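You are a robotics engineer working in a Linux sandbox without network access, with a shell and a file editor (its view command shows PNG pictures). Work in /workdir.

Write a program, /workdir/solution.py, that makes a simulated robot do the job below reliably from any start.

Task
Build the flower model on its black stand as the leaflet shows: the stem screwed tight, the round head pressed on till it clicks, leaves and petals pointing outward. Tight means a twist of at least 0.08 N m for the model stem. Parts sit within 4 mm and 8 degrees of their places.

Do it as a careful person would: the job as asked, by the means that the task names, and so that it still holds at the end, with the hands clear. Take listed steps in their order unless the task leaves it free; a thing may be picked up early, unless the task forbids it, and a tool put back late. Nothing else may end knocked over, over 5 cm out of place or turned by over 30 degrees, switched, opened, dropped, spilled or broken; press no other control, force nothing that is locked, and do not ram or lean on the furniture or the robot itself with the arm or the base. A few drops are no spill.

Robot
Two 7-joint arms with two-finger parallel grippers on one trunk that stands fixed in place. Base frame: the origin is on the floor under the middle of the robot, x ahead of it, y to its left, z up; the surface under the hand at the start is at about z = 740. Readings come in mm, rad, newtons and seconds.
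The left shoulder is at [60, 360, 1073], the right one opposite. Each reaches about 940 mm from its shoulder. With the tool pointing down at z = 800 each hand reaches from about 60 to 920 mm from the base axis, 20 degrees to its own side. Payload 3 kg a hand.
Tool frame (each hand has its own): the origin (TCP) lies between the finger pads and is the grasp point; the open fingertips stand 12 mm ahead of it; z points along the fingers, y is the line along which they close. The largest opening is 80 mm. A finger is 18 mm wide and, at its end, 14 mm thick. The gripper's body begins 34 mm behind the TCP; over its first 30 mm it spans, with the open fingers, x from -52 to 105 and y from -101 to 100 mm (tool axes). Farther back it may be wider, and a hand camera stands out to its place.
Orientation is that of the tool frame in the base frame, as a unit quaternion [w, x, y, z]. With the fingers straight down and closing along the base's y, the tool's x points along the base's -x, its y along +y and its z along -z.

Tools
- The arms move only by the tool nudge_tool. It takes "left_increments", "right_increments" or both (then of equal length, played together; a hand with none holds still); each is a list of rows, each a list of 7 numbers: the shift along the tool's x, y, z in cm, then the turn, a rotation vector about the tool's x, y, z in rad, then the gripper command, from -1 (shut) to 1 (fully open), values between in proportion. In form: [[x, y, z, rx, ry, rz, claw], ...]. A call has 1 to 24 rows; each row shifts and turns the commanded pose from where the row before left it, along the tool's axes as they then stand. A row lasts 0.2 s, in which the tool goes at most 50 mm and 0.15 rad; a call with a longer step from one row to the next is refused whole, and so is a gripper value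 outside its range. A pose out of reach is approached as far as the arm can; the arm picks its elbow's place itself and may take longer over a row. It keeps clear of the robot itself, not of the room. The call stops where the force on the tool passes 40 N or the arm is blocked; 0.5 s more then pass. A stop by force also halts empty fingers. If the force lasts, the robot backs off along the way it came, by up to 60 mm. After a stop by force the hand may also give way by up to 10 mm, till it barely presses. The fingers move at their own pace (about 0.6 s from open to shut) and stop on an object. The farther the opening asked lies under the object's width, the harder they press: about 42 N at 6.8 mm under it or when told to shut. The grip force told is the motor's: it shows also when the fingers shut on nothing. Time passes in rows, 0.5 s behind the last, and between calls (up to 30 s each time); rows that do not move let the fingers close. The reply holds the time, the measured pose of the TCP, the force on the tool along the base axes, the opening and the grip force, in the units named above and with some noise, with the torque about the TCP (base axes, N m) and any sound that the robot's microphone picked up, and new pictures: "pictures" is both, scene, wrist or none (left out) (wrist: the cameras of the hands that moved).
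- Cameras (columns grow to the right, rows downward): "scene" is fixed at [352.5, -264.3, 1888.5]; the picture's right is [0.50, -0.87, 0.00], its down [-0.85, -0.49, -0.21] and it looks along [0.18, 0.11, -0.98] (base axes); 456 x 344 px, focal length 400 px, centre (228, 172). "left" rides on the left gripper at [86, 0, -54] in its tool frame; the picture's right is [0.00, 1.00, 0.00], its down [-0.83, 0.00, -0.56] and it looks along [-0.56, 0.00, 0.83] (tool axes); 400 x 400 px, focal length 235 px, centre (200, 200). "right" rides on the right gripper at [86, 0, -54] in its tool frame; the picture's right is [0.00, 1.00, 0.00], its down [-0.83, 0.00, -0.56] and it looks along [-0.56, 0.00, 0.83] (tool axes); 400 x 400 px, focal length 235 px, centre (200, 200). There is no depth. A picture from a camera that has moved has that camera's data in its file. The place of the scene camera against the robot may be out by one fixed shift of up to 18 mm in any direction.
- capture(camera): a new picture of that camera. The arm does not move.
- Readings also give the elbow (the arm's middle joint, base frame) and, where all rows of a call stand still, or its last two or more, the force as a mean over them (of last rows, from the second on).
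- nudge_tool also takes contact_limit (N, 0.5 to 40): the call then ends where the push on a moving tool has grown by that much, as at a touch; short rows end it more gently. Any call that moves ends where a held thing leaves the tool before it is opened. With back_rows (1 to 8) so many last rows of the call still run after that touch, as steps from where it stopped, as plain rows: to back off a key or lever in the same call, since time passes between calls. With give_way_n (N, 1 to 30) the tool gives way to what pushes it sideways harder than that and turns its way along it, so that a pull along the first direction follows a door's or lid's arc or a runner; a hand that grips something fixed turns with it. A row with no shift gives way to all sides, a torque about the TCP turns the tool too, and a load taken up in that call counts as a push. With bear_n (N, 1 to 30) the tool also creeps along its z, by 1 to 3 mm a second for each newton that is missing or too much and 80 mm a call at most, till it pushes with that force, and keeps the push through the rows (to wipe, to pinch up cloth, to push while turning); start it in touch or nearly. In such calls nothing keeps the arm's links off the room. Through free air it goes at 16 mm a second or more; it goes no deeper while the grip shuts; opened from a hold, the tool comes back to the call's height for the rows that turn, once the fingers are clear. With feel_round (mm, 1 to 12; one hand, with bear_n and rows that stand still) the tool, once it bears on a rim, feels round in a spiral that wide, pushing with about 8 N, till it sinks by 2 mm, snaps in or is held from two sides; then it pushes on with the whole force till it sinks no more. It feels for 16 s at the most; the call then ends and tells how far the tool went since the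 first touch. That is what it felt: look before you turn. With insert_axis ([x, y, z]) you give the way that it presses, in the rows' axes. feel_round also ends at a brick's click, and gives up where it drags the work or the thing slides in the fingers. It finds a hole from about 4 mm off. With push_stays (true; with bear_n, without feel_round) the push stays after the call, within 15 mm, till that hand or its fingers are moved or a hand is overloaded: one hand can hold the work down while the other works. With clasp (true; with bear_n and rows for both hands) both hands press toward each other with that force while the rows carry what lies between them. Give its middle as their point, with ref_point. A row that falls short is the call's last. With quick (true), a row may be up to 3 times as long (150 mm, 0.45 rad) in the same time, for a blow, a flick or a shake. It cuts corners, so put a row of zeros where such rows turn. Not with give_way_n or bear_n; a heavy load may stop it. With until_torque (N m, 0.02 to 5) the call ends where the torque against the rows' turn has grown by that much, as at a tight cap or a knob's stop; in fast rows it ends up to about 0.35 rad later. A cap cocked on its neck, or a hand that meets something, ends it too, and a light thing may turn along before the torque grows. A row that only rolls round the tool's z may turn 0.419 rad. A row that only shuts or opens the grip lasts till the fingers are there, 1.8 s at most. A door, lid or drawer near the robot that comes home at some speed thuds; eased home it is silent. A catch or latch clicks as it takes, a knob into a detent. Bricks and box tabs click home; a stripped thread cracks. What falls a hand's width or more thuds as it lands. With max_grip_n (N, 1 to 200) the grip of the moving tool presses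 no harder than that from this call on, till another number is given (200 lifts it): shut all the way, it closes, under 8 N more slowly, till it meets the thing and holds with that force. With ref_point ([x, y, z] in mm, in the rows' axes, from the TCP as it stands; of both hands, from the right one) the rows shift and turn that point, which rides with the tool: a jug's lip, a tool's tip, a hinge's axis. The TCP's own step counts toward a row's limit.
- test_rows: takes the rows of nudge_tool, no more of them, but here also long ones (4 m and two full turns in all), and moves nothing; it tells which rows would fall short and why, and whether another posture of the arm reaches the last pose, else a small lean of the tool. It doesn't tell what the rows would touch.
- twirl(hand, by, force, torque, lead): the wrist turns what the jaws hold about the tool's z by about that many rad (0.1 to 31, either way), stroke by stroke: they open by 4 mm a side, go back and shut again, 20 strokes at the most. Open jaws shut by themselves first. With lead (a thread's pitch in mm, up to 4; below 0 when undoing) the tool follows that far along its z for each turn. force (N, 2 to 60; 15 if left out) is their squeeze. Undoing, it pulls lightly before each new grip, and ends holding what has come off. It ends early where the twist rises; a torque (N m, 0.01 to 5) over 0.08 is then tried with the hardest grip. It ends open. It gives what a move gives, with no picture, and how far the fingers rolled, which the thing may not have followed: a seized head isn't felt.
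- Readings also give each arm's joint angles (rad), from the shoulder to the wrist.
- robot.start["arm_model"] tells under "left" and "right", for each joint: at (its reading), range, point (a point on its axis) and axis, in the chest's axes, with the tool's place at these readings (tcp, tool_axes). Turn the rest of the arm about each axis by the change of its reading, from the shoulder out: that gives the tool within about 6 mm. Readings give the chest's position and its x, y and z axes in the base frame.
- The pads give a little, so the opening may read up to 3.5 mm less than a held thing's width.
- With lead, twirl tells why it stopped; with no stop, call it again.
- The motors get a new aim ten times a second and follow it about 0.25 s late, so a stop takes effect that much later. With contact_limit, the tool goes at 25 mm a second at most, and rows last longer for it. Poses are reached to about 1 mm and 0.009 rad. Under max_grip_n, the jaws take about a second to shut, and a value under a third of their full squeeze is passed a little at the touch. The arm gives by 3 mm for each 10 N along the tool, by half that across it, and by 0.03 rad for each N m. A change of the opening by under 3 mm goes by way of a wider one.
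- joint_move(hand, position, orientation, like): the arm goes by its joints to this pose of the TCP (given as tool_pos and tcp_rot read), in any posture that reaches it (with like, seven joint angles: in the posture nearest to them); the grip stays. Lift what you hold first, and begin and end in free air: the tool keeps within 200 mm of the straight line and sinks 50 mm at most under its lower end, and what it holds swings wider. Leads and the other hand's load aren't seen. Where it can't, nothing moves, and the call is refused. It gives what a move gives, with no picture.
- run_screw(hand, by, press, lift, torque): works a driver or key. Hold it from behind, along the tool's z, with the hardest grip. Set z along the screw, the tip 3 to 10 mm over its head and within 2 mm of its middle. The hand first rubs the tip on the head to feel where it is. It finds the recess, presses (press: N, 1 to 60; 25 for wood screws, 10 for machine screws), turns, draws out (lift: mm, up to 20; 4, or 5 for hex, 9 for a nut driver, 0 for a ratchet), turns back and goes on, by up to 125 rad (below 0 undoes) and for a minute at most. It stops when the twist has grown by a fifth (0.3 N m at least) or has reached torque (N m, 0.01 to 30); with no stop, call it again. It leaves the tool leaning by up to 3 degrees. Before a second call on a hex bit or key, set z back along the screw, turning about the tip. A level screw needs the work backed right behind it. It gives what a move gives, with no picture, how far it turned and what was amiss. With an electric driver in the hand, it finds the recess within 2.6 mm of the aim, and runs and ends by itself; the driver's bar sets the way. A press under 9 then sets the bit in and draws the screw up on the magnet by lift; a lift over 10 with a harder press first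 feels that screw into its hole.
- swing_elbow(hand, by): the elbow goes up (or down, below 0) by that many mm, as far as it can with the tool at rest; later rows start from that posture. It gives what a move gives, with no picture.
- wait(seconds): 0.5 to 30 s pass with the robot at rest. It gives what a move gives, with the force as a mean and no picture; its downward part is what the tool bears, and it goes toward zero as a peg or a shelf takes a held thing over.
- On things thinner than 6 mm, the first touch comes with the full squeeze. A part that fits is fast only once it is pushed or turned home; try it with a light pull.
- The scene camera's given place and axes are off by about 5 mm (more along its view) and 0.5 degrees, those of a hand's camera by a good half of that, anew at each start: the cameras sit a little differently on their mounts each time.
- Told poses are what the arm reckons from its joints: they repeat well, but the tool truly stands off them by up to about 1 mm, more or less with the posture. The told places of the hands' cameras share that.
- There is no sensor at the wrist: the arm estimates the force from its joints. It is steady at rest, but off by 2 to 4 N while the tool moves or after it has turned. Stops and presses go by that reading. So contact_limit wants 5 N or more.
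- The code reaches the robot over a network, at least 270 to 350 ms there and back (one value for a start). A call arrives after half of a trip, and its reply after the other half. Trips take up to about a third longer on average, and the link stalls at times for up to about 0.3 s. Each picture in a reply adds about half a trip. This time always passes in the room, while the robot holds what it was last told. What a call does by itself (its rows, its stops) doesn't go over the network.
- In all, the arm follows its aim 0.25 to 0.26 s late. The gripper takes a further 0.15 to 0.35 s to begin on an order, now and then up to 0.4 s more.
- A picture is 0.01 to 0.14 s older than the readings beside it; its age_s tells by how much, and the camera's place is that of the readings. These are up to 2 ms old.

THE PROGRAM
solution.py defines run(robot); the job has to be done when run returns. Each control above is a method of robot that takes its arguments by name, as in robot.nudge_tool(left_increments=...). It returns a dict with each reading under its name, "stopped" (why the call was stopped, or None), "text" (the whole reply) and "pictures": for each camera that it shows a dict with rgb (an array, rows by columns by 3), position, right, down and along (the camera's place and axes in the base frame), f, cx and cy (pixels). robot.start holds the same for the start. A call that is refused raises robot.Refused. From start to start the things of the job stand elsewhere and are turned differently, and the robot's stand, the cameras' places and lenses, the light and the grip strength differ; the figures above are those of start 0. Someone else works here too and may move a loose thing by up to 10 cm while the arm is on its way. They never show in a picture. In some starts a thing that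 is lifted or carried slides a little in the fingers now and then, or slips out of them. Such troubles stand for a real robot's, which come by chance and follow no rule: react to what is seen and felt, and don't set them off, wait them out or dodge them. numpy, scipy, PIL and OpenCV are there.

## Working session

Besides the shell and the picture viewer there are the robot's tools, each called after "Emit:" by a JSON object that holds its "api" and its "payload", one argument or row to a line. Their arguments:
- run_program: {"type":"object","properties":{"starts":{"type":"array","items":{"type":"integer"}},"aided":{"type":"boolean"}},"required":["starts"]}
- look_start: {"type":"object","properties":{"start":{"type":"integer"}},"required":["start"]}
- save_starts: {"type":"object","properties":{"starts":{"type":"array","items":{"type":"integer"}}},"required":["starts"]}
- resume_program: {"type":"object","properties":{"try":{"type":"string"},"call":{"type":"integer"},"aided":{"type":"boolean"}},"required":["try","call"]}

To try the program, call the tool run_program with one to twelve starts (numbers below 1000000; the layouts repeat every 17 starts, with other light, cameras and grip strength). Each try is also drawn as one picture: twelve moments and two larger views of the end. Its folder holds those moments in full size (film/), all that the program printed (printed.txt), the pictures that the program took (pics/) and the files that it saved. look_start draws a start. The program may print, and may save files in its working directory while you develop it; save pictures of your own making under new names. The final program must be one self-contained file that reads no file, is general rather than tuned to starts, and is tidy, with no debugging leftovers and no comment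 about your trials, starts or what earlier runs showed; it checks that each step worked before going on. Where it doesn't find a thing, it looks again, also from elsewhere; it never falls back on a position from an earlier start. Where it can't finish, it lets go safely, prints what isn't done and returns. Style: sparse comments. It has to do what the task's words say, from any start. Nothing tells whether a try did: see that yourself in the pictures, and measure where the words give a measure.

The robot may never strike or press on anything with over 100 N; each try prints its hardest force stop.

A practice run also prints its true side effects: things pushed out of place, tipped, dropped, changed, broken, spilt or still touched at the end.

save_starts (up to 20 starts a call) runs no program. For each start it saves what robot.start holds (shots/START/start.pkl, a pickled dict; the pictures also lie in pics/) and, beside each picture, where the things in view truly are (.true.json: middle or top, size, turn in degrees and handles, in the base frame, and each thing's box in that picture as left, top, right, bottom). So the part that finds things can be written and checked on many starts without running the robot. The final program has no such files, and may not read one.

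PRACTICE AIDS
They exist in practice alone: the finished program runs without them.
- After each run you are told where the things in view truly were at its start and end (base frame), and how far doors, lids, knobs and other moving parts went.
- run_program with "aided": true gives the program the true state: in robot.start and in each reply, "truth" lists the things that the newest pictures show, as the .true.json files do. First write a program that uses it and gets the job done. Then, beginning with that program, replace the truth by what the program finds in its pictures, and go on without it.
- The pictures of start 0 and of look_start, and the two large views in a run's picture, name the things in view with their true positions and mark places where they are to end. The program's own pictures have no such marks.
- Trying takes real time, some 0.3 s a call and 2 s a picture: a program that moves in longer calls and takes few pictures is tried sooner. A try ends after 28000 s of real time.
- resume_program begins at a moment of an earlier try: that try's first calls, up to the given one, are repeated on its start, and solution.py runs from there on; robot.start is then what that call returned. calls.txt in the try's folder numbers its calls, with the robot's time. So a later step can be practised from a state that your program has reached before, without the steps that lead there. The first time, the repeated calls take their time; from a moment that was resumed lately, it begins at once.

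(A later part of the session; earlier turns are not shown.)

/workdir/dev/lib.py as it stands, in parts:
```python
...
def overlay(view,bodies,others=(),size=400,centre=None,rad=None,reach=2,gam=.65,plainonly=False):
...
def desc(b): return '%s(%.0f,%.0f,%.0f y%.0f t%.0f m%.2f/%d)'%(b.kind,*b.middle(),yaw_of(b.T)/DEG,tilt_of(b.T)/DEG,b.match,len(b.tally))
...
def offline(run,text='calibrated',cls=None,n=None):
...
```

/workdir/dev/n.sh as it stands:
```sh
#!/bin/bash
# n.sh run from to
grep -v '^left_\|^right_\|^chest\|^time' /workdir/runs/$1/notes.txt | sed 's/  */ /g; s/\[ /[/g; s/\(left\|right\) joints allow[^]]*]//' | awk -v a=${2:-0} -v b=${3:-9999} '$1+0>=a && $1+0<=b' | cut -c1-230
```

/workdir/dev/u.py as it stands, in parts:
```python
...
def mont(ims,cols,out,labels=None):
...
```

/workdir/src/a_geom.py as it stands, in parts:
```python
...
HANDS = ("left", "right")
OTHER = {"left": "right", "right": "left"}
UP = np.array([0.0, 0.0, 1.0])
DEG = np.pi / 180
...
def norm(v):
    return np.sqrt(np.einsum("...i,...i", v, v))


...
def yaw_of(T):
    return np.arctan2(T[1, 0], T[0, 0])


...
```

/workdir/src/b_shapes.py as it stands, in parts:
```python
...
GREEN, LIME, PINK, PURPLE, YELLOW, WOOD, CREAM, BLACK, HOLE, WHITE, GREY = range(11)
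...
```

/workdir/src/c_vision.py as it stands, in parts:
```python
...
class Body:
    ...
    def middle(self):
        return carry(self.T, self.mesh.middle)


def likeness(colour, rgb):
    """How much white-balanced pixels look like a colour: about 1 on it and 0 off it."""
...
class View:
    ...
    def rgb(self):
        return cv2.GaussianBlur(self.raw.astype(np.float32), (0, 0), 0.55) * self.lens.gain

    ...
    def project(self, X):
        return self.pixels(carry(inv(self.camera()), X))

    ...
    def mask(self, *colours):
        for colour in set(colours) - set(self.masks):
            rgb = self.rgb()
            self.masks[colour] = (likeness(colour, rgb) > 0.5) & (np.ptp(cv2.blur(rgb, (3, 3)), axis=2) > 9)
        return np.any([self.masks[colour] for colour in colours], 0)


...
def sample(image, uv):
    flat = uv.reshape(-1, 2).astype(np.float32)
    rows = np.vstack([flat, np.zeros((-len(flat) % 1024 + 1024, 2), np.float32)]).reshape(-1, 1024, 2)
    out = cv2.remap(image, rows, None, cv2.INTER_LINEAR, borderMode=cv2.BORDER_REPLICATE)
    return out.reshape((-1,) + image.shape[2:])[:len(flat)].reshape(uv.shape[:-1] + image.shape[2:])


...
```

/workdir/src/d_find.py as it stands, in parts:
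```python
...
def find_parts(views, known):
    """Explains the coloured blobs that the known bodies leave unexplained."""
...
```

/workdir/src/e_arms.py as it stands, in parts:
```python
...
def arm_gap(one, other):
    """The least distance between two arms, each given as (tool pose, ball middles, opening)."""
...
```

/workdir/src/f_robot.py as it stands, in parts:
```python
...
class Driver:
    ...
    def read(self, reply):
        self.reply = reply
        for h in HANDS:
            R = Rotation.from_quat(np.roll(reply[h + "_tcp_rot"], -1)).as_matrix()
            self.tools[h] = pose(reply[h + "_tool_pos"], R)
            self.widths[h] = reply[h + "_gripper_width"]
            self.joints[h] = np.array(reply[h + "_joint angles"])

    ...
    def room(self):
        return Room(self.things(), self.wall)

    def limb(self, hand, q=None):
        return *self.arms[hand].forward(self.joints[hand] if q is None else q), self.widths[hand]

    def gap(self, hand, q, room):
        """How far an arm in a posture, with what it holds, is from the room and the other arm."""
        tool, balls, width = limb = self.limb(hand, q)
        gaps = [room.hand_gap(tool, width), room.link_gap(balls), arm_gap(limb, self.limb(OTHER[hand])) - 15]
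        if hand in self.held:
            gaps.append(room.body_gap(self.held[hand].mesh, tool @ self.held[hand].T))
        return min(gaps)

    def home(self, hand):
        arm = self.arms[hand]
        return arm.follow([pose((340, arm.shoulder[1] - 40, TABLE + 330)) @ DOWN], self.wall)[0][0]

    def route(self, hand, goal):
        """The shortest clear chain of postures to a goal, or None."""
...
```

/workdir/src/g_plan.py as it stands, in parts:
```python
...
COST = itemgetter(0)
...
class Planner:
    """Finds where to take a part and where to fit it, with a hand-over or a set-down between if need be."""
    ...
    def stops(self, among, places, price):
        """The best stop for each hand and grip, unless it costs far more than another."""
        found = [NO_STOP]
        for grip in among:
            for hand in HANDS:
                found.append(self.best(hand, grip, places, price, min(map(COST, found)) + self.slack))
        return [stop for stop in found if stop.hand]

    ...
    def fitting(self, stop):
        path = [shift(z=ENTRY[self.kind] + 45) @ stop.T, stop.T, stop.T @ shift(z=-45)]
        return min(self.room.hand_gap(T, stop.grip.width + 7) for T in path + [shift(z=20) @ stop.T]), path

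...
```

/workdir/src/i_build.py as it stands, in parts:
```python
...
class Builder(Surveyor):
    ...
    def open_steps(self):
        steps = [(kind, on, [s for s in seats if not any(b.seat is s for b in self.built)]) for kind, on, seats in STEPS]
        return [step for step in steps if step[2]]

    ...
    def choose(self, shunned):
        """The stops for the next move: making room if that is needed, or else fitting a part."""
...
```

```bash
cd /workdir && export OMP_NUM_THREADS=1 OPENBLAS_NUM_THREADS=1 && cat > tmp/x.py <<'E'
exec(open('/workdir/dev/lib.py').read())
d=offline('010_start53',cls=Builder,n=302)
print([desc(b) for b in d.built]); print(d.wall,[desc(b) for b in d.fixtures])
base=[b for b in d.built if b.kind=='head'][0]
P=Planner(d,[b for b in d.loose if b.kind=='petal'])
for s in d.open_steps()[0][2]:
    print('seat',(base.T@s)[:3,3],yaw_of(base.T@s)/DEG)
    puts=P.stops([g for g in P.grips if g.final],[((base,s),base.T@s,0,0)],P.fitting)
    for p in sorted(puts,key=COST): print('  ',p.hand,round(p.cost,2),round(p.grip.cost,2),p.grip.T[:3,3],p.grip.T[:3,2],p.grip.T[0,0]>0,round(P.fitting(p)[0],1),p.q)
for p in sorted(P.takes,key=COST)[:0]: print('  ',p.hand,round(p.cost,2),p.grip.T[:3,3],p.grip.T[:3,2])
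E
python tmp/x.py; dev/n.sh 010_start57 100 131
```

```text
['stand(782,-17,758 y-0 t0 m0.00/0)', 'leaf(875,-17,776 y-1 t4 m0.00/0)', 'leaf(688,-17,776 y-180 t4 m0.00/0)', 'stem(782,-16,816 y-0 t0 m0.00/0)', 'sepal(786,-14,849 y38 t0 m0.00/0)', 'head(782,-17,885 y0 t1 m0.00/0)', 'pod(782,-17,909 y-4 t1 m0.00/0)', 'petal(857,-16,910 y0 t4 m0.00/0)', 'petal(805,55,911 y72 t4 m0.00/0)']
540.0 ['leaflet(1029,-192,872 y-0 t0 m0.00/0)', 'rack(690,211,749 y0 t0 m0.00/0)', 'board(758,-419,749 y-5 t0 m0.00/0)']
seat [756.42   1.03 888.86] 144.07346084975273
   left 1.32 1.21 [ 0.31  0.   29.49] [-0.09  0.   -1.  ] False 3.6 [ 0.44  0.83  0.04  1.08  0.01  1.15 -3.3 ]
   left 1.53 0.5 [-0.   0.  27.5] [ 0.  0. -1.] False 3.9 [ 0.46  0.94  0.01  0.87  0.02  1.33 -3.3 ]
   left 1.56 2.21 [ 0.31 -0.   29.49] [-0.09  0.   -1.  ] True 3.6 [ 0.49  0.83 -0.03  1.08  0.07  1.15 -0.19]
   right 1.58 1.21 [ 0.31  0.   29.49] [-0.09  0.   -1.  ] False 3.6 [ 0.47  0.92  0.06  0.9  -0.15  1.3  -1.97]
   left 1.68 1.2 [-0.   0.  29.5] [ 0.  0. -1.] False 5.9 [ 0.46  0.94  0.01  0.87  0.02  1.34 -3.3 ]
   left 1.79 1.5 [ 0.  -0.  27.5] [-0.  0. -1.] True 3.9 [ 0.45  0.94  0.04  0.87 -0.01  1.33 -0.15]
   right 1.79 0.5 [-0.   0.  27.5] [ 0.  0. -1.] False 3.9 [ 0.5   0.99 -0.05  0.78  0.03  1.39 -2.04]
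   left 1.94 2.2 [ 0.  -0.  29.5] [-0.  0. -1.] True 5.9 [ 0.45  0.94  0.04  0.87 -0.01  1.34 -0.15]
   right 1.96 1.2 [-0.   0.  29.5] [ 0.  0. -1.] False 5.9 [ 0.5   0.99 -0.05  0.78  0.03  1.4  -2.04]
   left 1.98 3.01 [ 0.31  0.   31.49] [-0.09  0.   -1.  ] False 5.6 [ 0.44  0.83  0.04  1.08  0.01  1.15 -3.3 ]
   right 2.12 2.21 [ 0.31 -0.   29.49] [-0.09  0.   -1.  ] True 3.6 [ 0.51  0.92 -0.03  0.91 -0.07  1.3   1.14]
   left 2.23 4.01 [ 0.31 -0.   31.49] [-0.09  0.   -1.  ] True 5.6 [ 0.49  0.83 -0.04  1.08  0.07  1.15 -0.19]
   right 2.26 3.01 [ 0.31  0.   31.49] [-0.09  0.   -1.  ] False 5.6 [ 0.47  0.92  0.06  0.9  -0.15  1.31 -1.97]
   right 2.32 1.5 [ 0.  -0.  27.5] [-0.  0. -1.] True 3.9 [ 0.49  0.99 -0.01  0.78 -0.    1.39  1.11]
   left 2.41 3.03 [ 0.61  0.   31.45] [-0.17  0.   -0.98] False 2.8 [ 0.41  0.76  0.08  1.23 -0.    0.99 -3.3 ]
   right 2.42 3.03 [ 0.61  0.   31.45] [-0.17  0.   -0.98] False 2.8 [ 0.51  0.88  0.01  1.   -0.19  1.23 -1.94]
   right 2.49 2.2 [ 0.  -0.  29.5] [-0.  0. -1.] True 5.9 [ 0.49  0.99 -0.01  0.78 -0.    1.4   1.11]
   left 2.53 3.0 [-0.   0.  31.5] [ 0.  0. -1.] False 6.9 [ 0.46  0.94  0.01  0.87  0.02  1.34 -3.3 ]
   left 2.63 4.03 [ 0.61 -0.   31.45] [-0.17  0.   -0.98] True 2.8 [ 0.46  0.76  0.01  1.23  0.06  0.99 -0.19]
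   left 2.79 4.0 [ 0.  -0.  31.5] [-0.  0. -1.] True 6.9 [ 0.45  0.94  0.04  0.87 -0.01  1.34 -0.15]
   right 2.8 4.01 [ 0.31 -0.   31.49] [-0.09  0.   -1.  ] True 5.6 [ 0.51  0.92 -0.03  0.9  -0.07  1.31  1.14]
   right 2.83 3.0 [-0.   0.  31.5] [ 0.  0. -1.] False 6.9 [ 0.5   0.99 -0.05  0.77  0.03  1.41 -2.04]
   right 2.99 4.03 [ 0.61 -0.   31.45] [-0.17  0.   -0.98] True 2.8 [ 0.56  0.88 -0.07  1.   -0.12  1.22  1.18]
   right 3.02 1.23 [ 0.61  0.   29.45] [-0.17  0.   -0.98] False 1.0 [ 0.51  0.88  0.01  1.   -0.19  1.22 -1.94]
   left 3.02 1.23 [ 0.61  0.   29.45] [-0.17  0.   -0.98] False 1.0 [ 0.41  0.76  0.08  1.23 -0.    0.98 -3.3 ]
   left 3.24 2.23 [ 0.61 -0.   29.45] [-0.17  0.   -0.98] True 1.0 [ 0.46  0.76  0.01  1.23  0.06  0.98 -0.19]
   right 3.36 4.0 [ 0.  -0.  31.5] [-0.  0. -1.] True 6.9 [ 0.49  0.99 -0.01  0.77 -0.    1.41  1.11]
   right 3.6 2.23 [ 0.61 -0.   29.45] [-0.17  0.   -0.98] True 1.0 [ 0.56  0.88 -0.07  1.   -0.12  1.22  1.18]
seat [756.48 -35.64 889.64] -143.93300147339957
   right 0.53 0.0 [-0.   0.  23.5] [ 0.  0. -1.] False 10.9 [ 0.39  0.87  0.08  1.   -0.08  1.29 -3.3 ]
   right 0.55 1.03 [ 0.61 -0.   23.45] [-0.17  0.   -0.98] True 9.9 [ 0.45  0.72 -0.03  1.31  0.05  0.97 -0.22]
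   right 0.61 0.53 [ 0.61  0.   27.45] [-0.17  0.   -0.98] False 9.9 [ 0.34  0.72  0.13  1.31 -0.08  0.97 -3.3 ]
   right 0.75 1.0 [ 0.  -0.  23.5] [-0.  0. -1.] True 10.9 [ 0.44  0.87 -0.    1.   -0.01  1.29 -0.19]
   right 0.8 1.53 [ 0.61 -0.   27.45] [-0.17  0.   -0.98] True 9.9 [ 0.45  0.71 -0.03  1.31  0.05  0.97 -0.22]
   right 0.8 0.5 [-0.   0.  27.5] [ 0.  0. -1.] False 10.9 [ 0.39  0.87  0.08  1.   -0.08  1.3  -3.3 ]
   right 0.91 1.21 [ 0.31  0.   29.49] [-0.09  0.   -1.  ] False 10.5 [ 0.37  0.78  0.1   1.17 -0.07  1.14 -3.3 ]
   right 0.93 1.62 [ 1.2  -0.   27.29] [-0.34  0.   -0.94] True 9.1 [ 0.42  0.62  0.01  1.52  0.08  0.68 -0.26]
   right 0.96 1.23 [ 0.61  0.   29.45] [-0.17  0.   -0.98] False 10.0 [ 0.34  0.71  0.13  1.3  -0.08  0.98 -3.3 ]
   right 1.02 1.5 [ 0.  -0.  27.5] [-0.  0. -1.] True 10.9 [ 0.44  0.87 -0.    1.   -0.01  1.3  -0.19]
   left 1.09 0.53 [ 0.61  0.   27.45] [-0.17  0.   -0.98] False 9.9 [ 0.57  0.96 -0.04  0.85 -0.11  1.26 -1.94]
   right 1.12 2.21 [ 0.31 -0.   29.49] [-0.09  0.   -1.  ] True 10.5 [ 0.42  0.78  0.02  1.17 -0.01  1.13 -0.19]
   right 1.15 2.23 [ 0.61 -0.   29.45] [-0.17  0.   -0.98] True 10.0 [ 0.45  0.71 -0.03  1.3   0.05  0.98 -0.22]
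   right 1.16 1.2 [-0.   0.  29.5] [ 0.  0. -1.] False 10.9 [ 0.39  0.87  0.08  0.99 -0.08  1.31 -3.3 ]
   left 1.23 1.62 [ 1.2  -0.   27.29] [-0.34  0.   -0.94] True 9.1 [ 0.61  0.89 -0.05  1.01 -0.29  1.13  1.32]
   left 1.36 1.03 [ 0.61 -0.   23.45] [-0.17  0.   -0.98] True 9.9 [ 0.55  0.97 -0.01  0.86 -0.13  1.26  1.21]
   right 1.38 2.2 [ 0.  -0.  29.5] [-0.  0. -1.] True 10.9 [ 0.44  0.87 -0.    0.99 -0.01  1.31 -0.19]
   left 1.46 1.23 [ 0.61  0.   29.45] [-0.17  0.   -0.98] False 10.0 [ 0.56  0.96 -0.04  0.84 -0.11  1.27 -1.94]
   left 1.63 1.53 [ 0.61 -0.   27.45] [-0.17  0.   -0.98] True 9.9 [ 0.55  0.96 -0.01  0.85 -0.13  1.27  1.21]
   right 1.81 3.01 [ 0.31  0.   31.49] [-0.09  0.   -1.  ] False 10.4 [ 0.37  0.78  0.1   1.16 -0.07  1.14 -3.3 ]
   right 1.86 3.03 [ 0.61  0.   31.45] [-0.17  0.   -0.98] False 9.8 [ 0.34  0.71  0.13  1.3  -0.08  0.98 -3.3 ]
   left 2.0 2.23 [ 0.61 -0.   29.45] [-0.17  0.   -0.98] True 10.0 [ 0.55  0.96 -0.01  0.84 -0.14  1.27  1.21]
   right 2.02 4.01 [ 0.31 -0.   31.49] [-0.09  0.   -1.  ] True 10.4 [ 0.42  0.78  0.02  1.16 -0.01  1.14 -0.19]
   right 2.05 4.03 [ 0.61 -0.   31.45] [-0.17  0.   -0.98] True 9.8 [ 0.45  0.71 -0.03  1.3   0.05  0.98 -0.22]
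   right 2.07 3.0 [-0.   0.  31.5] [ 0.  0. -1.] False 10.9 [ 0.39  0.87  0.08  0.99 -0.08  1.31 -3.3 ]
   left 2.15 1.21 [ 0.31  0.   29.49] [-0.09  0.   -1.  ] False 10.5 [ 0.53  1.03  0.    0.71 -0.06  1.37 -1.97]
   right 2.29 4.0 [ 0.  -0.  31.5] [-0.  0. -1.] True 10.9 [ 0.44  0.87 -0.    0.99 -0.01  1.31 -0.19]
   left 2.37 3.03 [ 0.61  0.   31.45] [-0.17  0.   -0.98] False 9.8 [ 0.56  0.96 -0.03  0.84 -0.11  1.27 -1.94]
   left 2.7 2.21 [ 0.31 -0.   29.49] [-0.09  0.   -1.  ] True 10.5 [ 0.51  1.03  0.03  0.71 -0.09  1.37  1.18]
   left 2.91 4.03 [ 0.61 -0.   31.45] [-0.17  0.   -0.98] True 9.8 [ 0.55  0.96 -0.    0.84 -0.14  1.28  1.21]
   left 3.08 3.01 [ 0.31  0.   31.49] [-0.09  0.   -1.  ] False 10.4 [ 0.53  1.04  0.    0.7  -0.06  1.37 -1.97]
   left 3.64 4.01 [ 0.31 -0.   31.49] [-0.09  0.   -1.  ] True 10.4 [ 0.51  1.04  0.04  0.7  -0.09  1.37  1.18]
seat [791.37 -46.93 889.37] -71.91747806728016
103 198s in hand 0.84 167 [-0.1 -0.19 0.15 0.1 -0.34 -0.09]
103 198s measure [[143, 167], [589, 589, 41, 43]] grip [-0.05 -0.18 0.15 0.13 -0.38 -0.07]
103 198s off [-0.74 0.36 15.69 -0.16 0.1 0.08] gap 9.27
105 201s lined [-0.81 -0.33 13.89 -0.16 -0.02 0.09]
106 STOP stopped in row 4 (right hand): the force on the tool changed by as much as was asked; the commanded pose now lies on the row's line, as far along as the tool got
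106 202s down [-0.8 -0.48 11.39 -0.05 -0.02 0.1 ]
107 205s pressed 11.29
108 STOP stopped in row 8 (right hand): it sank and bears again, or is held from two sides; the commanded pose is now the measured one
108 211s felt -0.10  / the right tool went since the first touch: [-2.6, -0.9, -11.3] / stopped in row 8 (right hand): it sank and bears again, or is held from two sides; the commanded pose is now the measured one
110 211s in hand 0.81 134 [2.33 -0.08 -1.48 -0.01 -1.66 1.34]
110 211s measure [[125, 156], [539, 539, 36, 36]] grip [2.68 -0.02 -1.51 0.31 -1.95 1.54]
116 217s seated leaf 0.83 0.98 0.95 0.90 4.44
116 217s PLAN stem [('right', 1.9, 33), ('right', 1.5, 60)] LAY
119 226s look 0.83 1.00 158 168 [-0.42 1.05 1.11 0.65 -0.88 -0.34]
121 229s look 0.79 1.00 138 175 [0.41 -0.12 -0.73 -0.99 0.42 0.45]
128 REFUSED joint_move it found no way there; nothing moved
131 248s in hand 0.96 166 [0.68 -0.04 -0.25 1.41 0.28 -0.8 ]
```

```bash
cd /workdir && export OMP_NUM_THREADS=1 OPENBLAS_NUM_THREADS=1 && cat > tmp/x.py <<'E'
exec(open('/workdir/dev/lib.py').read())
d=offline('010_start57',cls=Builder,n=138)
print([desc(b) for b in d.built]); print(d.wall,[desc(b) for b in d.fixtures])
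for h in HANDS: print(h,d.arms[h].shoulder,d.joints[h],d.tools[h][:3,3],d.tools[h][:3,2],d.gap(h,d.joints[h],d.room()),arm_gap(d.limb(h),d.limb(OTHER[h])), d.home(h))
s=d.choose([])[0]
print(s.T[:3,3],s.q,d.gap('right',s.q,d.room()),arm_gap(d.limb('right',s.q),d.limb('left')))
print(d.route('right',d.home('right')))
E
python tmp/x.py
```

```text
['stand(783,-168,759 y1 t0 m0.00/0)', 'leaf(877,-166,778 y1 t3 m0.00/0)', 'leaf(690,-170,776 y-179 t5 m0.00/0)']
539.0 ['leaflet(1018,-69,872 y1 t0 m0.00/0)', 'rack(690,210,748 y0 t0 m0.00/0)', 'board(729,-417,749 y12 t0 m0.00/0)']
left [  60.   360.  1073.1] [ 0.03 -0.89  0.1   2.82  0.09  1.21  0.07] [ 340.2  319.8 1070.3] [ 0.  0. -1.] 17.685088644319933 32.68508864431993 [ 0.02 -0.89  0.11  2.82  0.09  1.21  0.06]
right [  60.  -360.  1073.1] [ 1.22  1.17 -0.03  1.   -0.56  1.85 -0.56] [393.8 157.2 803.2] [ 0.24 -0.83 -0.5 ] 17.685088644319933 32.68508864431993 [-0.16 -0.89  0.01  2.82  0.01  1.21 -0.15]
[410.36 100.21 818.07] [ 0.95  0.36 -0.03  2.12  0.02  0.65 -0.64] 35 75.88961671542486
None
```

```bash
cd /workdir && export OMP_NUM_THREADS=1 OPENBLAS_NUM_THREADS=1 && cat dev/v.py; dev/n.sh 010_start64 71 135; python dev/v.py 010_start64 70:72 122:124
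```

```text
# v.py run call...  : views at these calls with the bodies as last noted
import sys; sys.path.insert(0,'/workdir/dev')
from lib import *
run=sys.argv[1]; ims=[]; lab=[]; plain='-p' in sys.argv; k=1.0
args=[a for a in sys.argv[2:] if a!='-p']
d=offline(run,n=99999); S=pickle.load(open(f'/workdir/runs/{run}/states.pkl','rb'))
ns=[n for a in args for n in d.V if int(a.split(':')[0])<=n<=int(a.split(':')[-1])]
k=2.0 if len(ns)<=2 else 1.33 if len(ns)<=3 else 1.0
for n in ns:
    restore(d,([s for s in S if s[0]>=n] or S[-1:])[0][2])
    ims.append(drawall(d.V[n],[] if plain else d.built+d.loose+list(d.held.values()),k)); lab.append('%d %s'%(n,d.V[n].hand))
mont(ims,min(4,len(ims)),'/workdir/tmp/a.png',lab)
71 159s in hand 0.68 154 [2.17 0.02 -0.49 0.36 -1.84 0.16]
71 159s TROUBLE the stand is not where it was
73 163s in hand 0.79 129 [-1.38 0.03 0.42 0.35 1.91 0.1 ]
110 222s resurvey [('stamen', 643.0, -162.0, 787.0, 0, 0.72), ('stigma', 754.0, -611.0, 746.0, 88, 0.77), ('pod', 703.0, -198.0, 777.0, 0, 0.61)]
110 222s PLAN leaf [('right', 0.0, 18), ('right', 1.6, 8)] 
111 239s watch 0.21 0.21
113 239s in hand 0.81 138 [3.22 -0.02 -0.58 -0.13 -3.52 -0.21]
113 239s measure [[113, 144], [368, 585, 48, 50]] grip [3.47 -0.05 -0.72 -0.16 -3.69 -0.29]
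113 239s off [-1.4 -1.06 58.24 -0.09 -3.67 0.38] gap 8.04
117 245s in hand 0.92 134 [2.03 -0.1 0.19 -0.2 -3.71 -0.29]
117 245s measure [[115, 129], [363, 676, 49, 51]] grip [1.56 0.06 0.46 0.06 -3.36 0.16]
117 245s off [1.29 0.03 15.03 0.08 0.49 -0.38] gap 9.58
119 248s lined [-0.17 0.41 13.82 -0.22 0.14 0.11]
120 STOP stopped in row 5 (right hand): the force on the tool changed by as much as was asked; the commanded pose now lies on the row's line, as far along as the tool got
120 250s down [0.93 0.22 0.02 -0.22 0.14 0.11]
121 253s pressed 0.02
123 253s in hand 0.91 107 [1.6 0.02 -0.1 0.18 -2.25 0.22]
123 253s TROUBLE the stand is not where it was
127 260s in hand 0.79 154 [4.22 -0.15 -1.26 -0.4 -3.92 -0.6 ]
```

View /workdir/tmp/a.png

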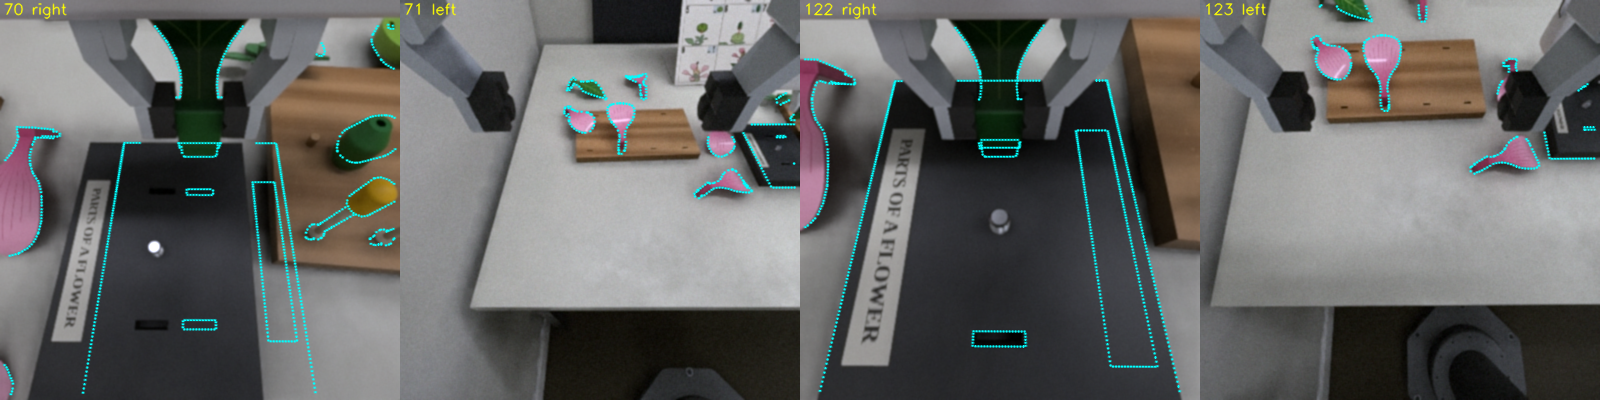

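```bash
cd /workdir && export OMP_NUM_THREADS=1 OPENBLAS_NUM_THREADS=1 && python dev/v.py 010_start64 0:26; python - <<'E'
import json,glob
for s in range(17):
    for f in glob.glob(f'/workdir/shots/{s}/pics/*scene*.true.json'):
        t=json.load(open(f)); t=t if isinstance(t,list) else t.get('things',t)
        print(s,[(x['centre'],x.get('turn_deg',x.get('turn'))) for x in t if 'stand' in x['name']])
print(t[0])
E
ls runs/010_start64
```

```text
0 [([609.0, -90.0, 757.0], None)]
1 [([577.0, -83.0, 757.0], None)]
2 [([782.0, -17.0, 757.0], None)]
3 [([608.0, -135.0, 757.0], None)]
4 [([695.0, -12.0, 757.0], None)]
5 [([638.0, -133.0, 757.0], None)]
6 [([783.0, -168.0, 757.0], None)]
7 [([583.0, -72.0, 757.0], None)]
8 [([593.0, -31.0, 757.0], None)]
9 [([576.0, -54.0, 757.0], None)]
10 [([642.0, -124.0, 757.0], None)]
11 [([666.0, -120.0, 757.0], None)]
12 [([591.0, -52.0, 757.0], None)]
13 [([628.0, -57.0, 757.0], None)]
14 [([519.0, -47.0, 757.0], None)]
15 [([592.0, -58.0, 757.0], None)]
16 [([521.0, -20.0, 757.0], None)]
{'name': 'model stand', 'centre': [521.0, -20.0, 757.0], 'size': [170.0, 120.0, 35.0], 'yaw': 6.0, 'tilt': 0, 'foot_top_z': [740.0, 775.0], 'box': [161, 163, 214, 196]}
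calls.txt
film
film.png
log.pkl
notes.txt
pics
printed.txt
solution.py
states.pkl
```

View /workdir/tmp/a.png

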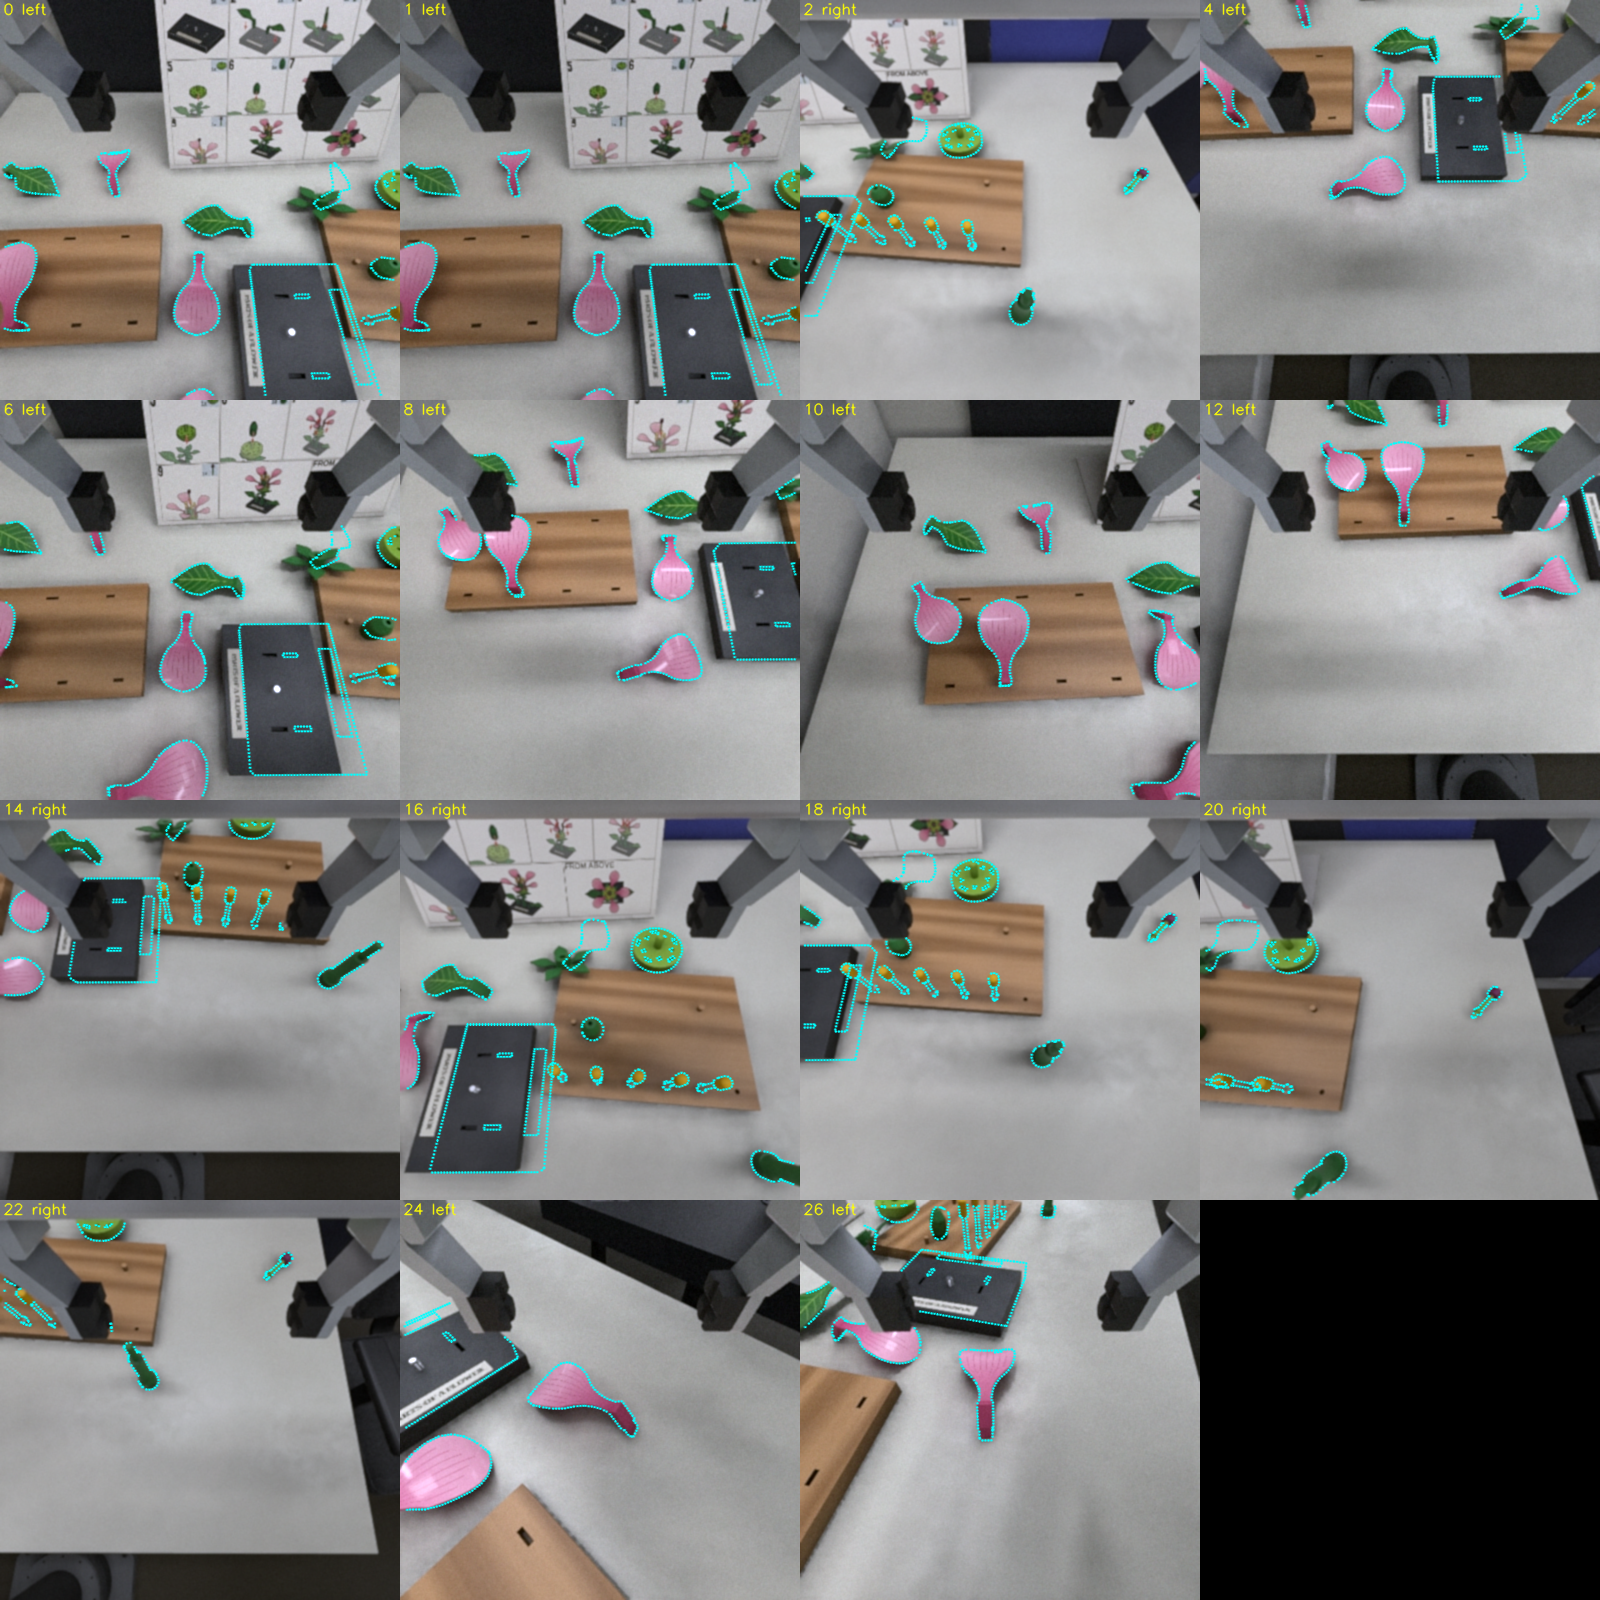

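```bash
cd /workdir && export OMP_NUM_THREADS=1 OPENBLAS_NUM_THREADS=1 && ls runs | tr '\n' ' '; ls dev; cat > tmp/x.py <<'E'
exec(open('/workdir/dev/lib.py').read())
import json,glob
t=json.load(open(glob.glob('/workdir/shots/13/pics/*scene*.true.json')[0])); t=t if isinstance(t,list) else t['things']
print([x for x in t if 'sepal' in x['name']])
d=offline('010_start64',cls=Builder,text='first')
print([desc(b) for b in d.loose if b.kind in ('leaf','sepal','pod','stem')])
V=[d.V[i] for i in d.V if 1<=i<=22]
old=settle
def settle(body,first,views,others):
    a=desc(body); old(body,first,views,others)
    if norm(body.middle()[:2]-(800,-190))<70: print(V.index(first),a,desc(body),body.seen)
HUES={(GREEN,):HUES[(GREEN,)]}
find_parts(V,d.fixtures+d.built)
E
python tmp/x.py
```

```text
002_start1 003_start0 004_start14 005_start0 005_start14 005_start15 005_start3 006_start19 007_start20 007_start32 008_start32 009_start34 009_start35 009_start36 009_start38 009_start41 010_start51 010_start52 010_start53 010_start56 010_start57 010_start59 010_start64 base0.py
c.py
dry.py
lib.py
mkshapes.py
mont.py
n.sh
rec.py
shapefit.py
shapes0.py
stats.py
t.sh
tab.py
u.py
v.py
[{'name': 'sepal ring', 'centre': [825.0, -150.0, 761.0], 'size': [99.0, 104.0, 16.0], 'yaw': -163.0, 'tilt': 24, 'foot_top_z': [732.0, 791.0], 'box': [223, 142, 260, 168]}]
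['stem(546,-404,794 y44 t0 m0.00/0)', 'leaf(782,19,742 y79 t28 m0.00/0)', 'leaf(875,360,741 y-115 t27 m0.00/0)', 'pod(701,-201,780 y-159 t154 m0.00/0)', 'leaf(870,-188,745 y-16 t43 m0.00/0)']
3 pod(826,-149,754 y72 t90 m0.00/0) pod(841,-150,744 y177 t94 m0.38/6) 153
3 pod(827,-152,754 y-108 t90 m0.00/0) pod(840,-151,742 y67 t109 m0.33/6) 159
3 leaf(801,-131,769 y108 t0 m0.00/0) leaf(798,-127,769 y113 t9 m0.23/1) 80
3 leaf(816,-161,743 y72 t28 m0.00/0) leaf(809,-156,747 y79 t20 m0.29/6) 446
3 leaf(830,-154,765 y-96 t160 m0.00/0) leaf(831,-154,765 y-101 t151 m0.29/1) 90
3 leaf(833,-158,765 y73 t83 m0.00/0) leaf(858,-173,746 y90 t92 m0.24/5) 366
3 stem(825,-170,751 y84 t94 m0.00/0) stem(820,-165,757 y73 t114 m0.25/7) 300
8 stem(823,-137,751 y-84 t94 m0.00/0) stem(827,-136,751 y-47 t93 m0.22/1) 65
8 stem(832,-171,751 y120 t94 m0.00/0) stem(829,-168,754 y157 t109 m0.27/7) 373
8 pod(822,-144,754 y132 t90 m0.00/0) pod(807,-148,775 y89 t79 m0.24/7) 267
8 pod(823,-144,754 y-48 t90 m0.00/0) pod(822,-143,754 y-94 t89 m0.10/1) 31
8 leaf(788,-166,765 y-155 t83 m0.00/0) leaf(789,-162,765 y-157 t89 m0.19/1) 72
8 leaf(788,-159,765 y-169 t83 m0.00/0) leaf(786,-160,766 y180 t80 m0.10/1) 130
8 leaf(814,-155,743 y72 t28 m0.00/0) leaf(810,-156,747 y78 t21 m0.28/6) 443
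0 leaf(802,-130,769 y108 t0 m0.00/0) leaf(799,-127,769 y101 t4 m0.23/1) 66
0 leaf(815,-163,743 y72 t28 m0.00/0) leaf(809,-157,747 y79 t21 m0.28/6) 443
0 pod(827,-148,754 y72 t90 m0.00/0) pod(842,-150,741 y-21 t86 m0.39/6) 150
0 leaf(829,-155,765 y-96 t160 m0.00/0) leaf(824,-155,764 y-107 t158 m0.24/1) 78
0 pod(826,-148,754 y-108 t90 m0.00/0) pod(844,-152,738 y33 t92 m0.37/6) 160
0 leaf(832,-161,765 y61 t83 m0.00/0) leaf(831,-157,765 y63 t76 m0.26/1) 57
0 stem(823,-170,751 y84 t94 m0.00/0) stem(831,-184,728 y58 t109 m0.24/6) 187
2 pod(831,-155,754 y-84 t90 m0.00/0) pod(837,-150,747 y-163 t79 m0.30/7) 197
2 pod(831,-153,754 y84 t90 m0.00/0) pod(835,-154,751 y-173 t92 m0.23/8) 193
2 leaf(810,-167,745 y81 t49 m0.00/0) leaf(794,-152,757 y80 t53 m0.18/6) 852
2 leaf(794,-132,765 y145 t83 m0.00/0) leaf(790,-131,765 y148 t79 m0.25/1) 85
2 stem(834,-170,751 y96 t94 m0.00/0) stem(835,-169,755 y93 t108 m0.22/6) 367
4 pod(823,-171,754 y108 t90 m0.00/0) pod(821,-163,761 y59 t82 m0.27/8) 195
4 pod(825,-174,754 y-60 t90 m0.00/0) pod(820,-164,763 y-82 t84 m0.36/8) 196
4 pod(824,-171,760 y60 t0 m0.00/0) pod(822,-166,758 y64 t28 m0.29/8) 188
4 stem(852,-202,751 y132 t94 m0.00/0) stem(831,-176,764 y125 t106 m0.29/7) 374
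4 pod(819,-167,760 y-144 t180 m0.00/0) pod(814,-155,761 y-137 t171 m0.29/7) 164
4 leaf(868,-190,745 y-15 t49 m0.00/0) leaf(870,-190,745 y-18 t42 m1.00/1) 14
4 leaf(838,-169,765 y97 t83 m0.00/0) leaf(833,-150,762 y108 t69 m0.24/4) 191
1 pod(828,-130,754 y132 t90 m0.00/0) pod(802,-147,777 y120 t83 m0.33/7) 232
1 pod(832,-130,754 y-36 t90 m0.00/0) pod(806,-148,775 y142 t107 m0.37/7) 184
```

```bash
cd /workdir && export OMP_NUM_THREADS=1 OPENBLAS_NUM_THREADS=1 && cat dev/u.py | head -30; cat > tmp/x.py <<'E'
exec(open('/workdir/dev/lib.py').read())
d=offline('010_start64',cls=Builder,n=110)
pod=[b for b in d.loose if b.kind=='pod'][0]
ims=[]
for i in (2,4,6,14,16,18):
    v=d.V[i]; ims.append(overlay(v,[pod],size=250,rad=40))
for i in (2,4,6,14,16,18):
    v=d.V[i]; raw=v.raw; m=v.mask(GREEN); v.raw=np.uint8(np.dstack([m*255,likeness(GREEN,v.rgb())*255,m*0])); ims.append(overlay(v,[pod],size=250,rad=40,plainonly=True,gam=1)); v.raw=raw
    print(sample(v.rgb(),v.project(pod.middle()+np.outer([-15,-8,0,8,15],UP))).round().tolist(), v.lens.gain)
mont(ims,6,'tmp/a.png')
E
python tmp/x.py
```

```text
import pickle, json, numpy as np, cv2, glob, os
from PIL import Image
np.set_printoptions(precision=2,suppress=True,linewidth=160)
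def loadpic(path):
    p=json.load(open(path.replace('.png','.json')))
    p={k:(np.array(v,float) if isinstance(v,list) else v) for k,v in p.items()}
    p['rgb']=np.array(Image.open(path).convert('RGB')); return p
def ray(p,u,v):
    d=p['along']+p['right']*(u-p['cx'])/p['f']+p['down']*(v-p['cy'])/p['f']; return d/np.linalg.norm(d)
def onz(p,u,v,z):
    d=ray(p,u,v); return p['position']+d*(z-p['position'][2])/d[2]
def proj(p,X):
    d=np.asarray(X,float)-p['position']; z=d@p['along']
    return np.stack([p['cx']+p['f']*(d@p['right'])/z,p['cy']+p['f']*(d@p['down'])/z],-1)
def tri(obs):
    A=np.zeros((3,3));b=np.zeros(3)
    for p,u,v in obs:
        d=ray(p,u,v);M=np.eye(3)-np.outer(d,d);A+=M;b+=M@p['position']
    return np.linalg.solve(A,b)
def start(s): return pickle.load(open(f'/workdir/shots/{s}/start.pkl','rb'))
def mont(ims,cols,out,labels=None):
    h=max(i.shape[0] for i in ims);w=max(i.shape[1] for i in ims)
    rows=(len(ims)+cols-1)//cols
    M=np.zeros((rows*h,cols*w,3),np.uint8)
    for k,i in enumerate(ims):
        i=np.ascontiguousarray(i)
        if i.ndim==2: i=np.dstack([i]*3)
        i=i.copy()
        if labels: cv2.putText(i,str(labels[k]),(3,14),0,0.5,(255,255,0),1,cv2.LINE_AA)
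        M[k//cols*h:k//cols*h+i.shape[0],k%cols*w:k%cols*w+i.shape[1]]=i
[[27.0, 45.0, 19.0], [30.0, 53.0, 23.0], [39.0, 74.0, 39.0], [40.0, 80.0, 43.0], [43.0, 86.0, 50.0]] [0.97 1.   1.18]
[[53.0, 56.0, 57.0], [56.0, 58.0, 58.0], [59.0, 61.0, 63.0], [62.0, 64.0, 65.0], [62.0, 63.0, 64.0]] [1.31 1.31 1.55]
[[18.0, 35.0, 9.0], [24.0, 48.0, 19.0], [26.0, 60.0, 27.0], [27.0, 62.0, 30.0], [49.0, 85.0, 58.0]] [1.31 1.31 1.55]
[[25.0, 31.0, 5.0], [20.0, 36.0, 13.0], [29.0, 56.0, 29.0], [30.0, 61.0, 32.0], [33.0, 70.0, 39.0]] [0.97 1.   1.18]
[[28.0, 58.0, 29.0], [29.0, 60.0, 30.0], [35.0, 67.0, 40.0], [36.0, 66.0, 42.0], [15.0, 36.0, 16.0]] [0.97 1.   1.18]
[[27.0, 46.0, 20.0], [30.0, 56.0, 26.0], [36.0, 70.0, 37.0], [36.0, 74.0, 38.0], [45.0, 75.0, 49.0]] [0.97 1.   1.18]
```

View /workdir/tmp/a.png

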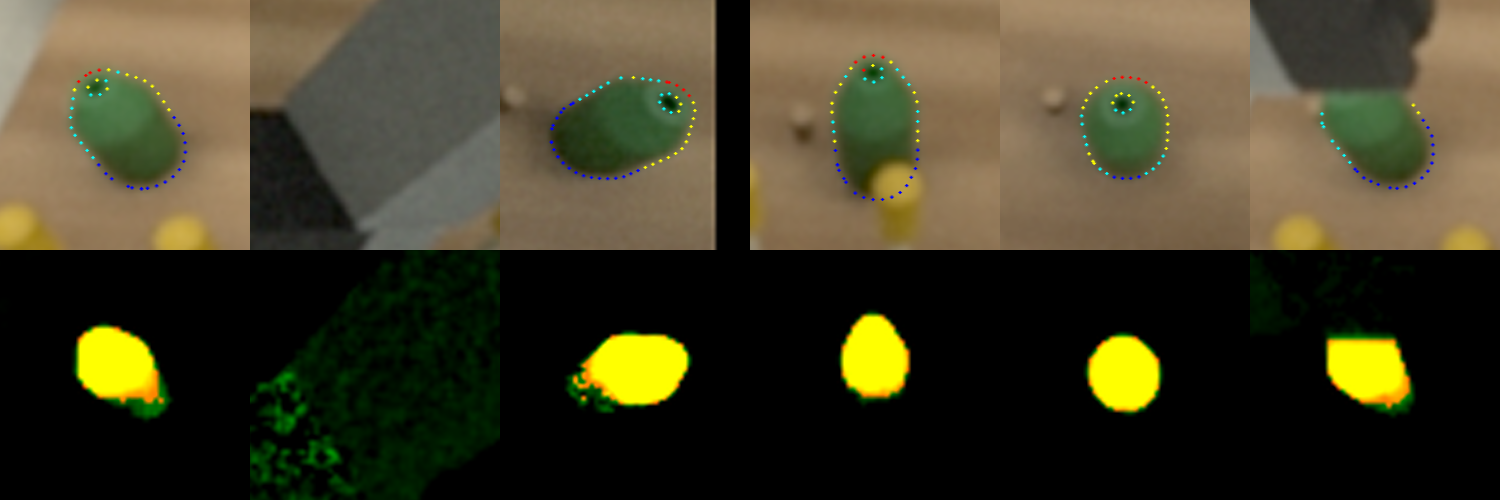

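```bash
cd /workdir && export OMP_NUM_THREADS=1 OPENBLAS_NUM_THREADS=1 && dev/n.sh 010_start56 | grep "PLAN\|TROUBLE\|SOUND\|left the\|resurvey" | cut -c1-170 | head -40; dev/n.sh 010_start56 | grep -B4 -m1 "stamen is not where"
```

```text
40 90s PLAN leaf [('right', 0.6, 28), ('right', 0.0, 0)] 
68 137s PLAN leaf [('left', 0.1, 18), ('left', 0.1, 10)] 
97 183s PLAN stem [('right', 0.6, 11), ('right', 0.4, 53), ('left', 0.6, 52), ('left', 0.0, 0)] 
141 342s PLAN sepal [('right', 1.1, 1), ('right', 0.0, 0)] 
171 393s PLAN head [('right', 0.1, 0), ('right', 0.0, 0)] 
193 SOUND snap
201 436s PLAN pod [('right', 0.1, 1), ('right', 0.0, 0)] 
231 483s PLAN petal [('left', 0.3, 27), ('left', 0.1, 9)] 
262 534s PLAN petal [('right', 0.8, 38), ('right', 0.5, 1)] 
292 584s PLAN petal [('left', 2.7, 27), ('left', 1.9, 11)] 
322 634s PLAN petal [('left', 4.4, 38), ('left', 0.6, 1)] 
357 692s PLAN petal [('left', 3.6, 21), ('left', 0.2, 18)] LAY
378 731s PLAN petal [('left', 0.7, 38), ('left', 0.5, 1)] 
388 STOP stopped (left hand): the held thing left the tool; the commanded pose is now the measured one
388 SOUND thud
388 752s TROUBLE the left arm was stopped: stopped (left hand): the held thing left the tool; the commanded pose is now the measured one
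428 820s resurvey [('stamen', 607.0, -268.0, 787.0, 0, 0.76), ('stigma', 387.0, -480.0, 746.0, 85, 0.95), ('petal', 492.0, -123.0, 742.0, 38, 0.98)]
428 820s PLAN petal [('right', 1.8, 33), ('right', 0.8, 5)] 
458 870s PLAN stamen [('right', 0.0, 0), ('right', 0.0, 1)] 
489 923s PLAN stamen [('right', 0.0, 0), ('right', 0.0, 0)] 
520 970s PLAN stamen [('right', 0.0, 1), ('right', 0.0, 1)] 
550 1015s PLAN stamen [('right', 0.0, 1), ('right', 0.0, 0)] 
580 1062s PLAN stamen [('right', 2.5, 60), ('right', 3.4, 29)] LAY
601 1104s PLAN stamen [('right', 2.5, 13), ('right', 0.3, 38), ('left', 0.1, 37), ('left', 0.0, 1)] 
603 1112s TROUBLE the stamen is not where it was
640 1179s resurvey [('stigma', 386.0, -480.0, 747.0, 85, 0.92)]
640 1179s TROUBLE no stamen was found
677 1246s resurvey [('stigma', 386.0, -480.0, 746.0, 85, 0.96)]
677 1246s TROUBLE no stamen was found
714 1309s resurvey [('stigma', 386.0, -480.0, 746.0, 85, 0.96)]
714 1309s TROUBLE no stamen was found
749 1372s resurvey [('stigma', 386.0, -480.0, 747.0, 86, 0.94)]
749 1372s TROUBLE no stamen was found
786 1435s resurvey [('stigma', 386.0, -480.0, 746.0, 85, 0.94)]
786 1435s TROUBLE no stamen was found
823 1499s resurvey [('stigma', 386.0, -480.0, 746.0, 86, 0.95)]
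823 1499s TROUBLE no stamen was found
858 1562s resurvey [('stigma', 386.0, -480.0, 746.0, 86, 0.96)]
858 1562s TROUBLE no stamen was found
895 1629s resurvey [('stigma', 386.0, -480.0, 746.0, 85, 0.95)]
585 1073s look 0.86 1.00 84 95 [-0.08 -0.12 -0.13 0.47 -0.45 -0.17]
594 1093s in hand 0.81 78 [0.14 -0.19 -0.88 -0.1 -0.97 -0.21]
601 1104s PLAN stamen [('right', 2.5, 13), ('right', 0.3, 38), ('left', 0.1, 37), ('left', 0.0, 1)] 
603 1112s look 0.82 1.00 48 135 [-0.43 -0.78 0.41 0.32 0.66 -0.47]
603 1112s TROUBLE the stamen is not where it was
```

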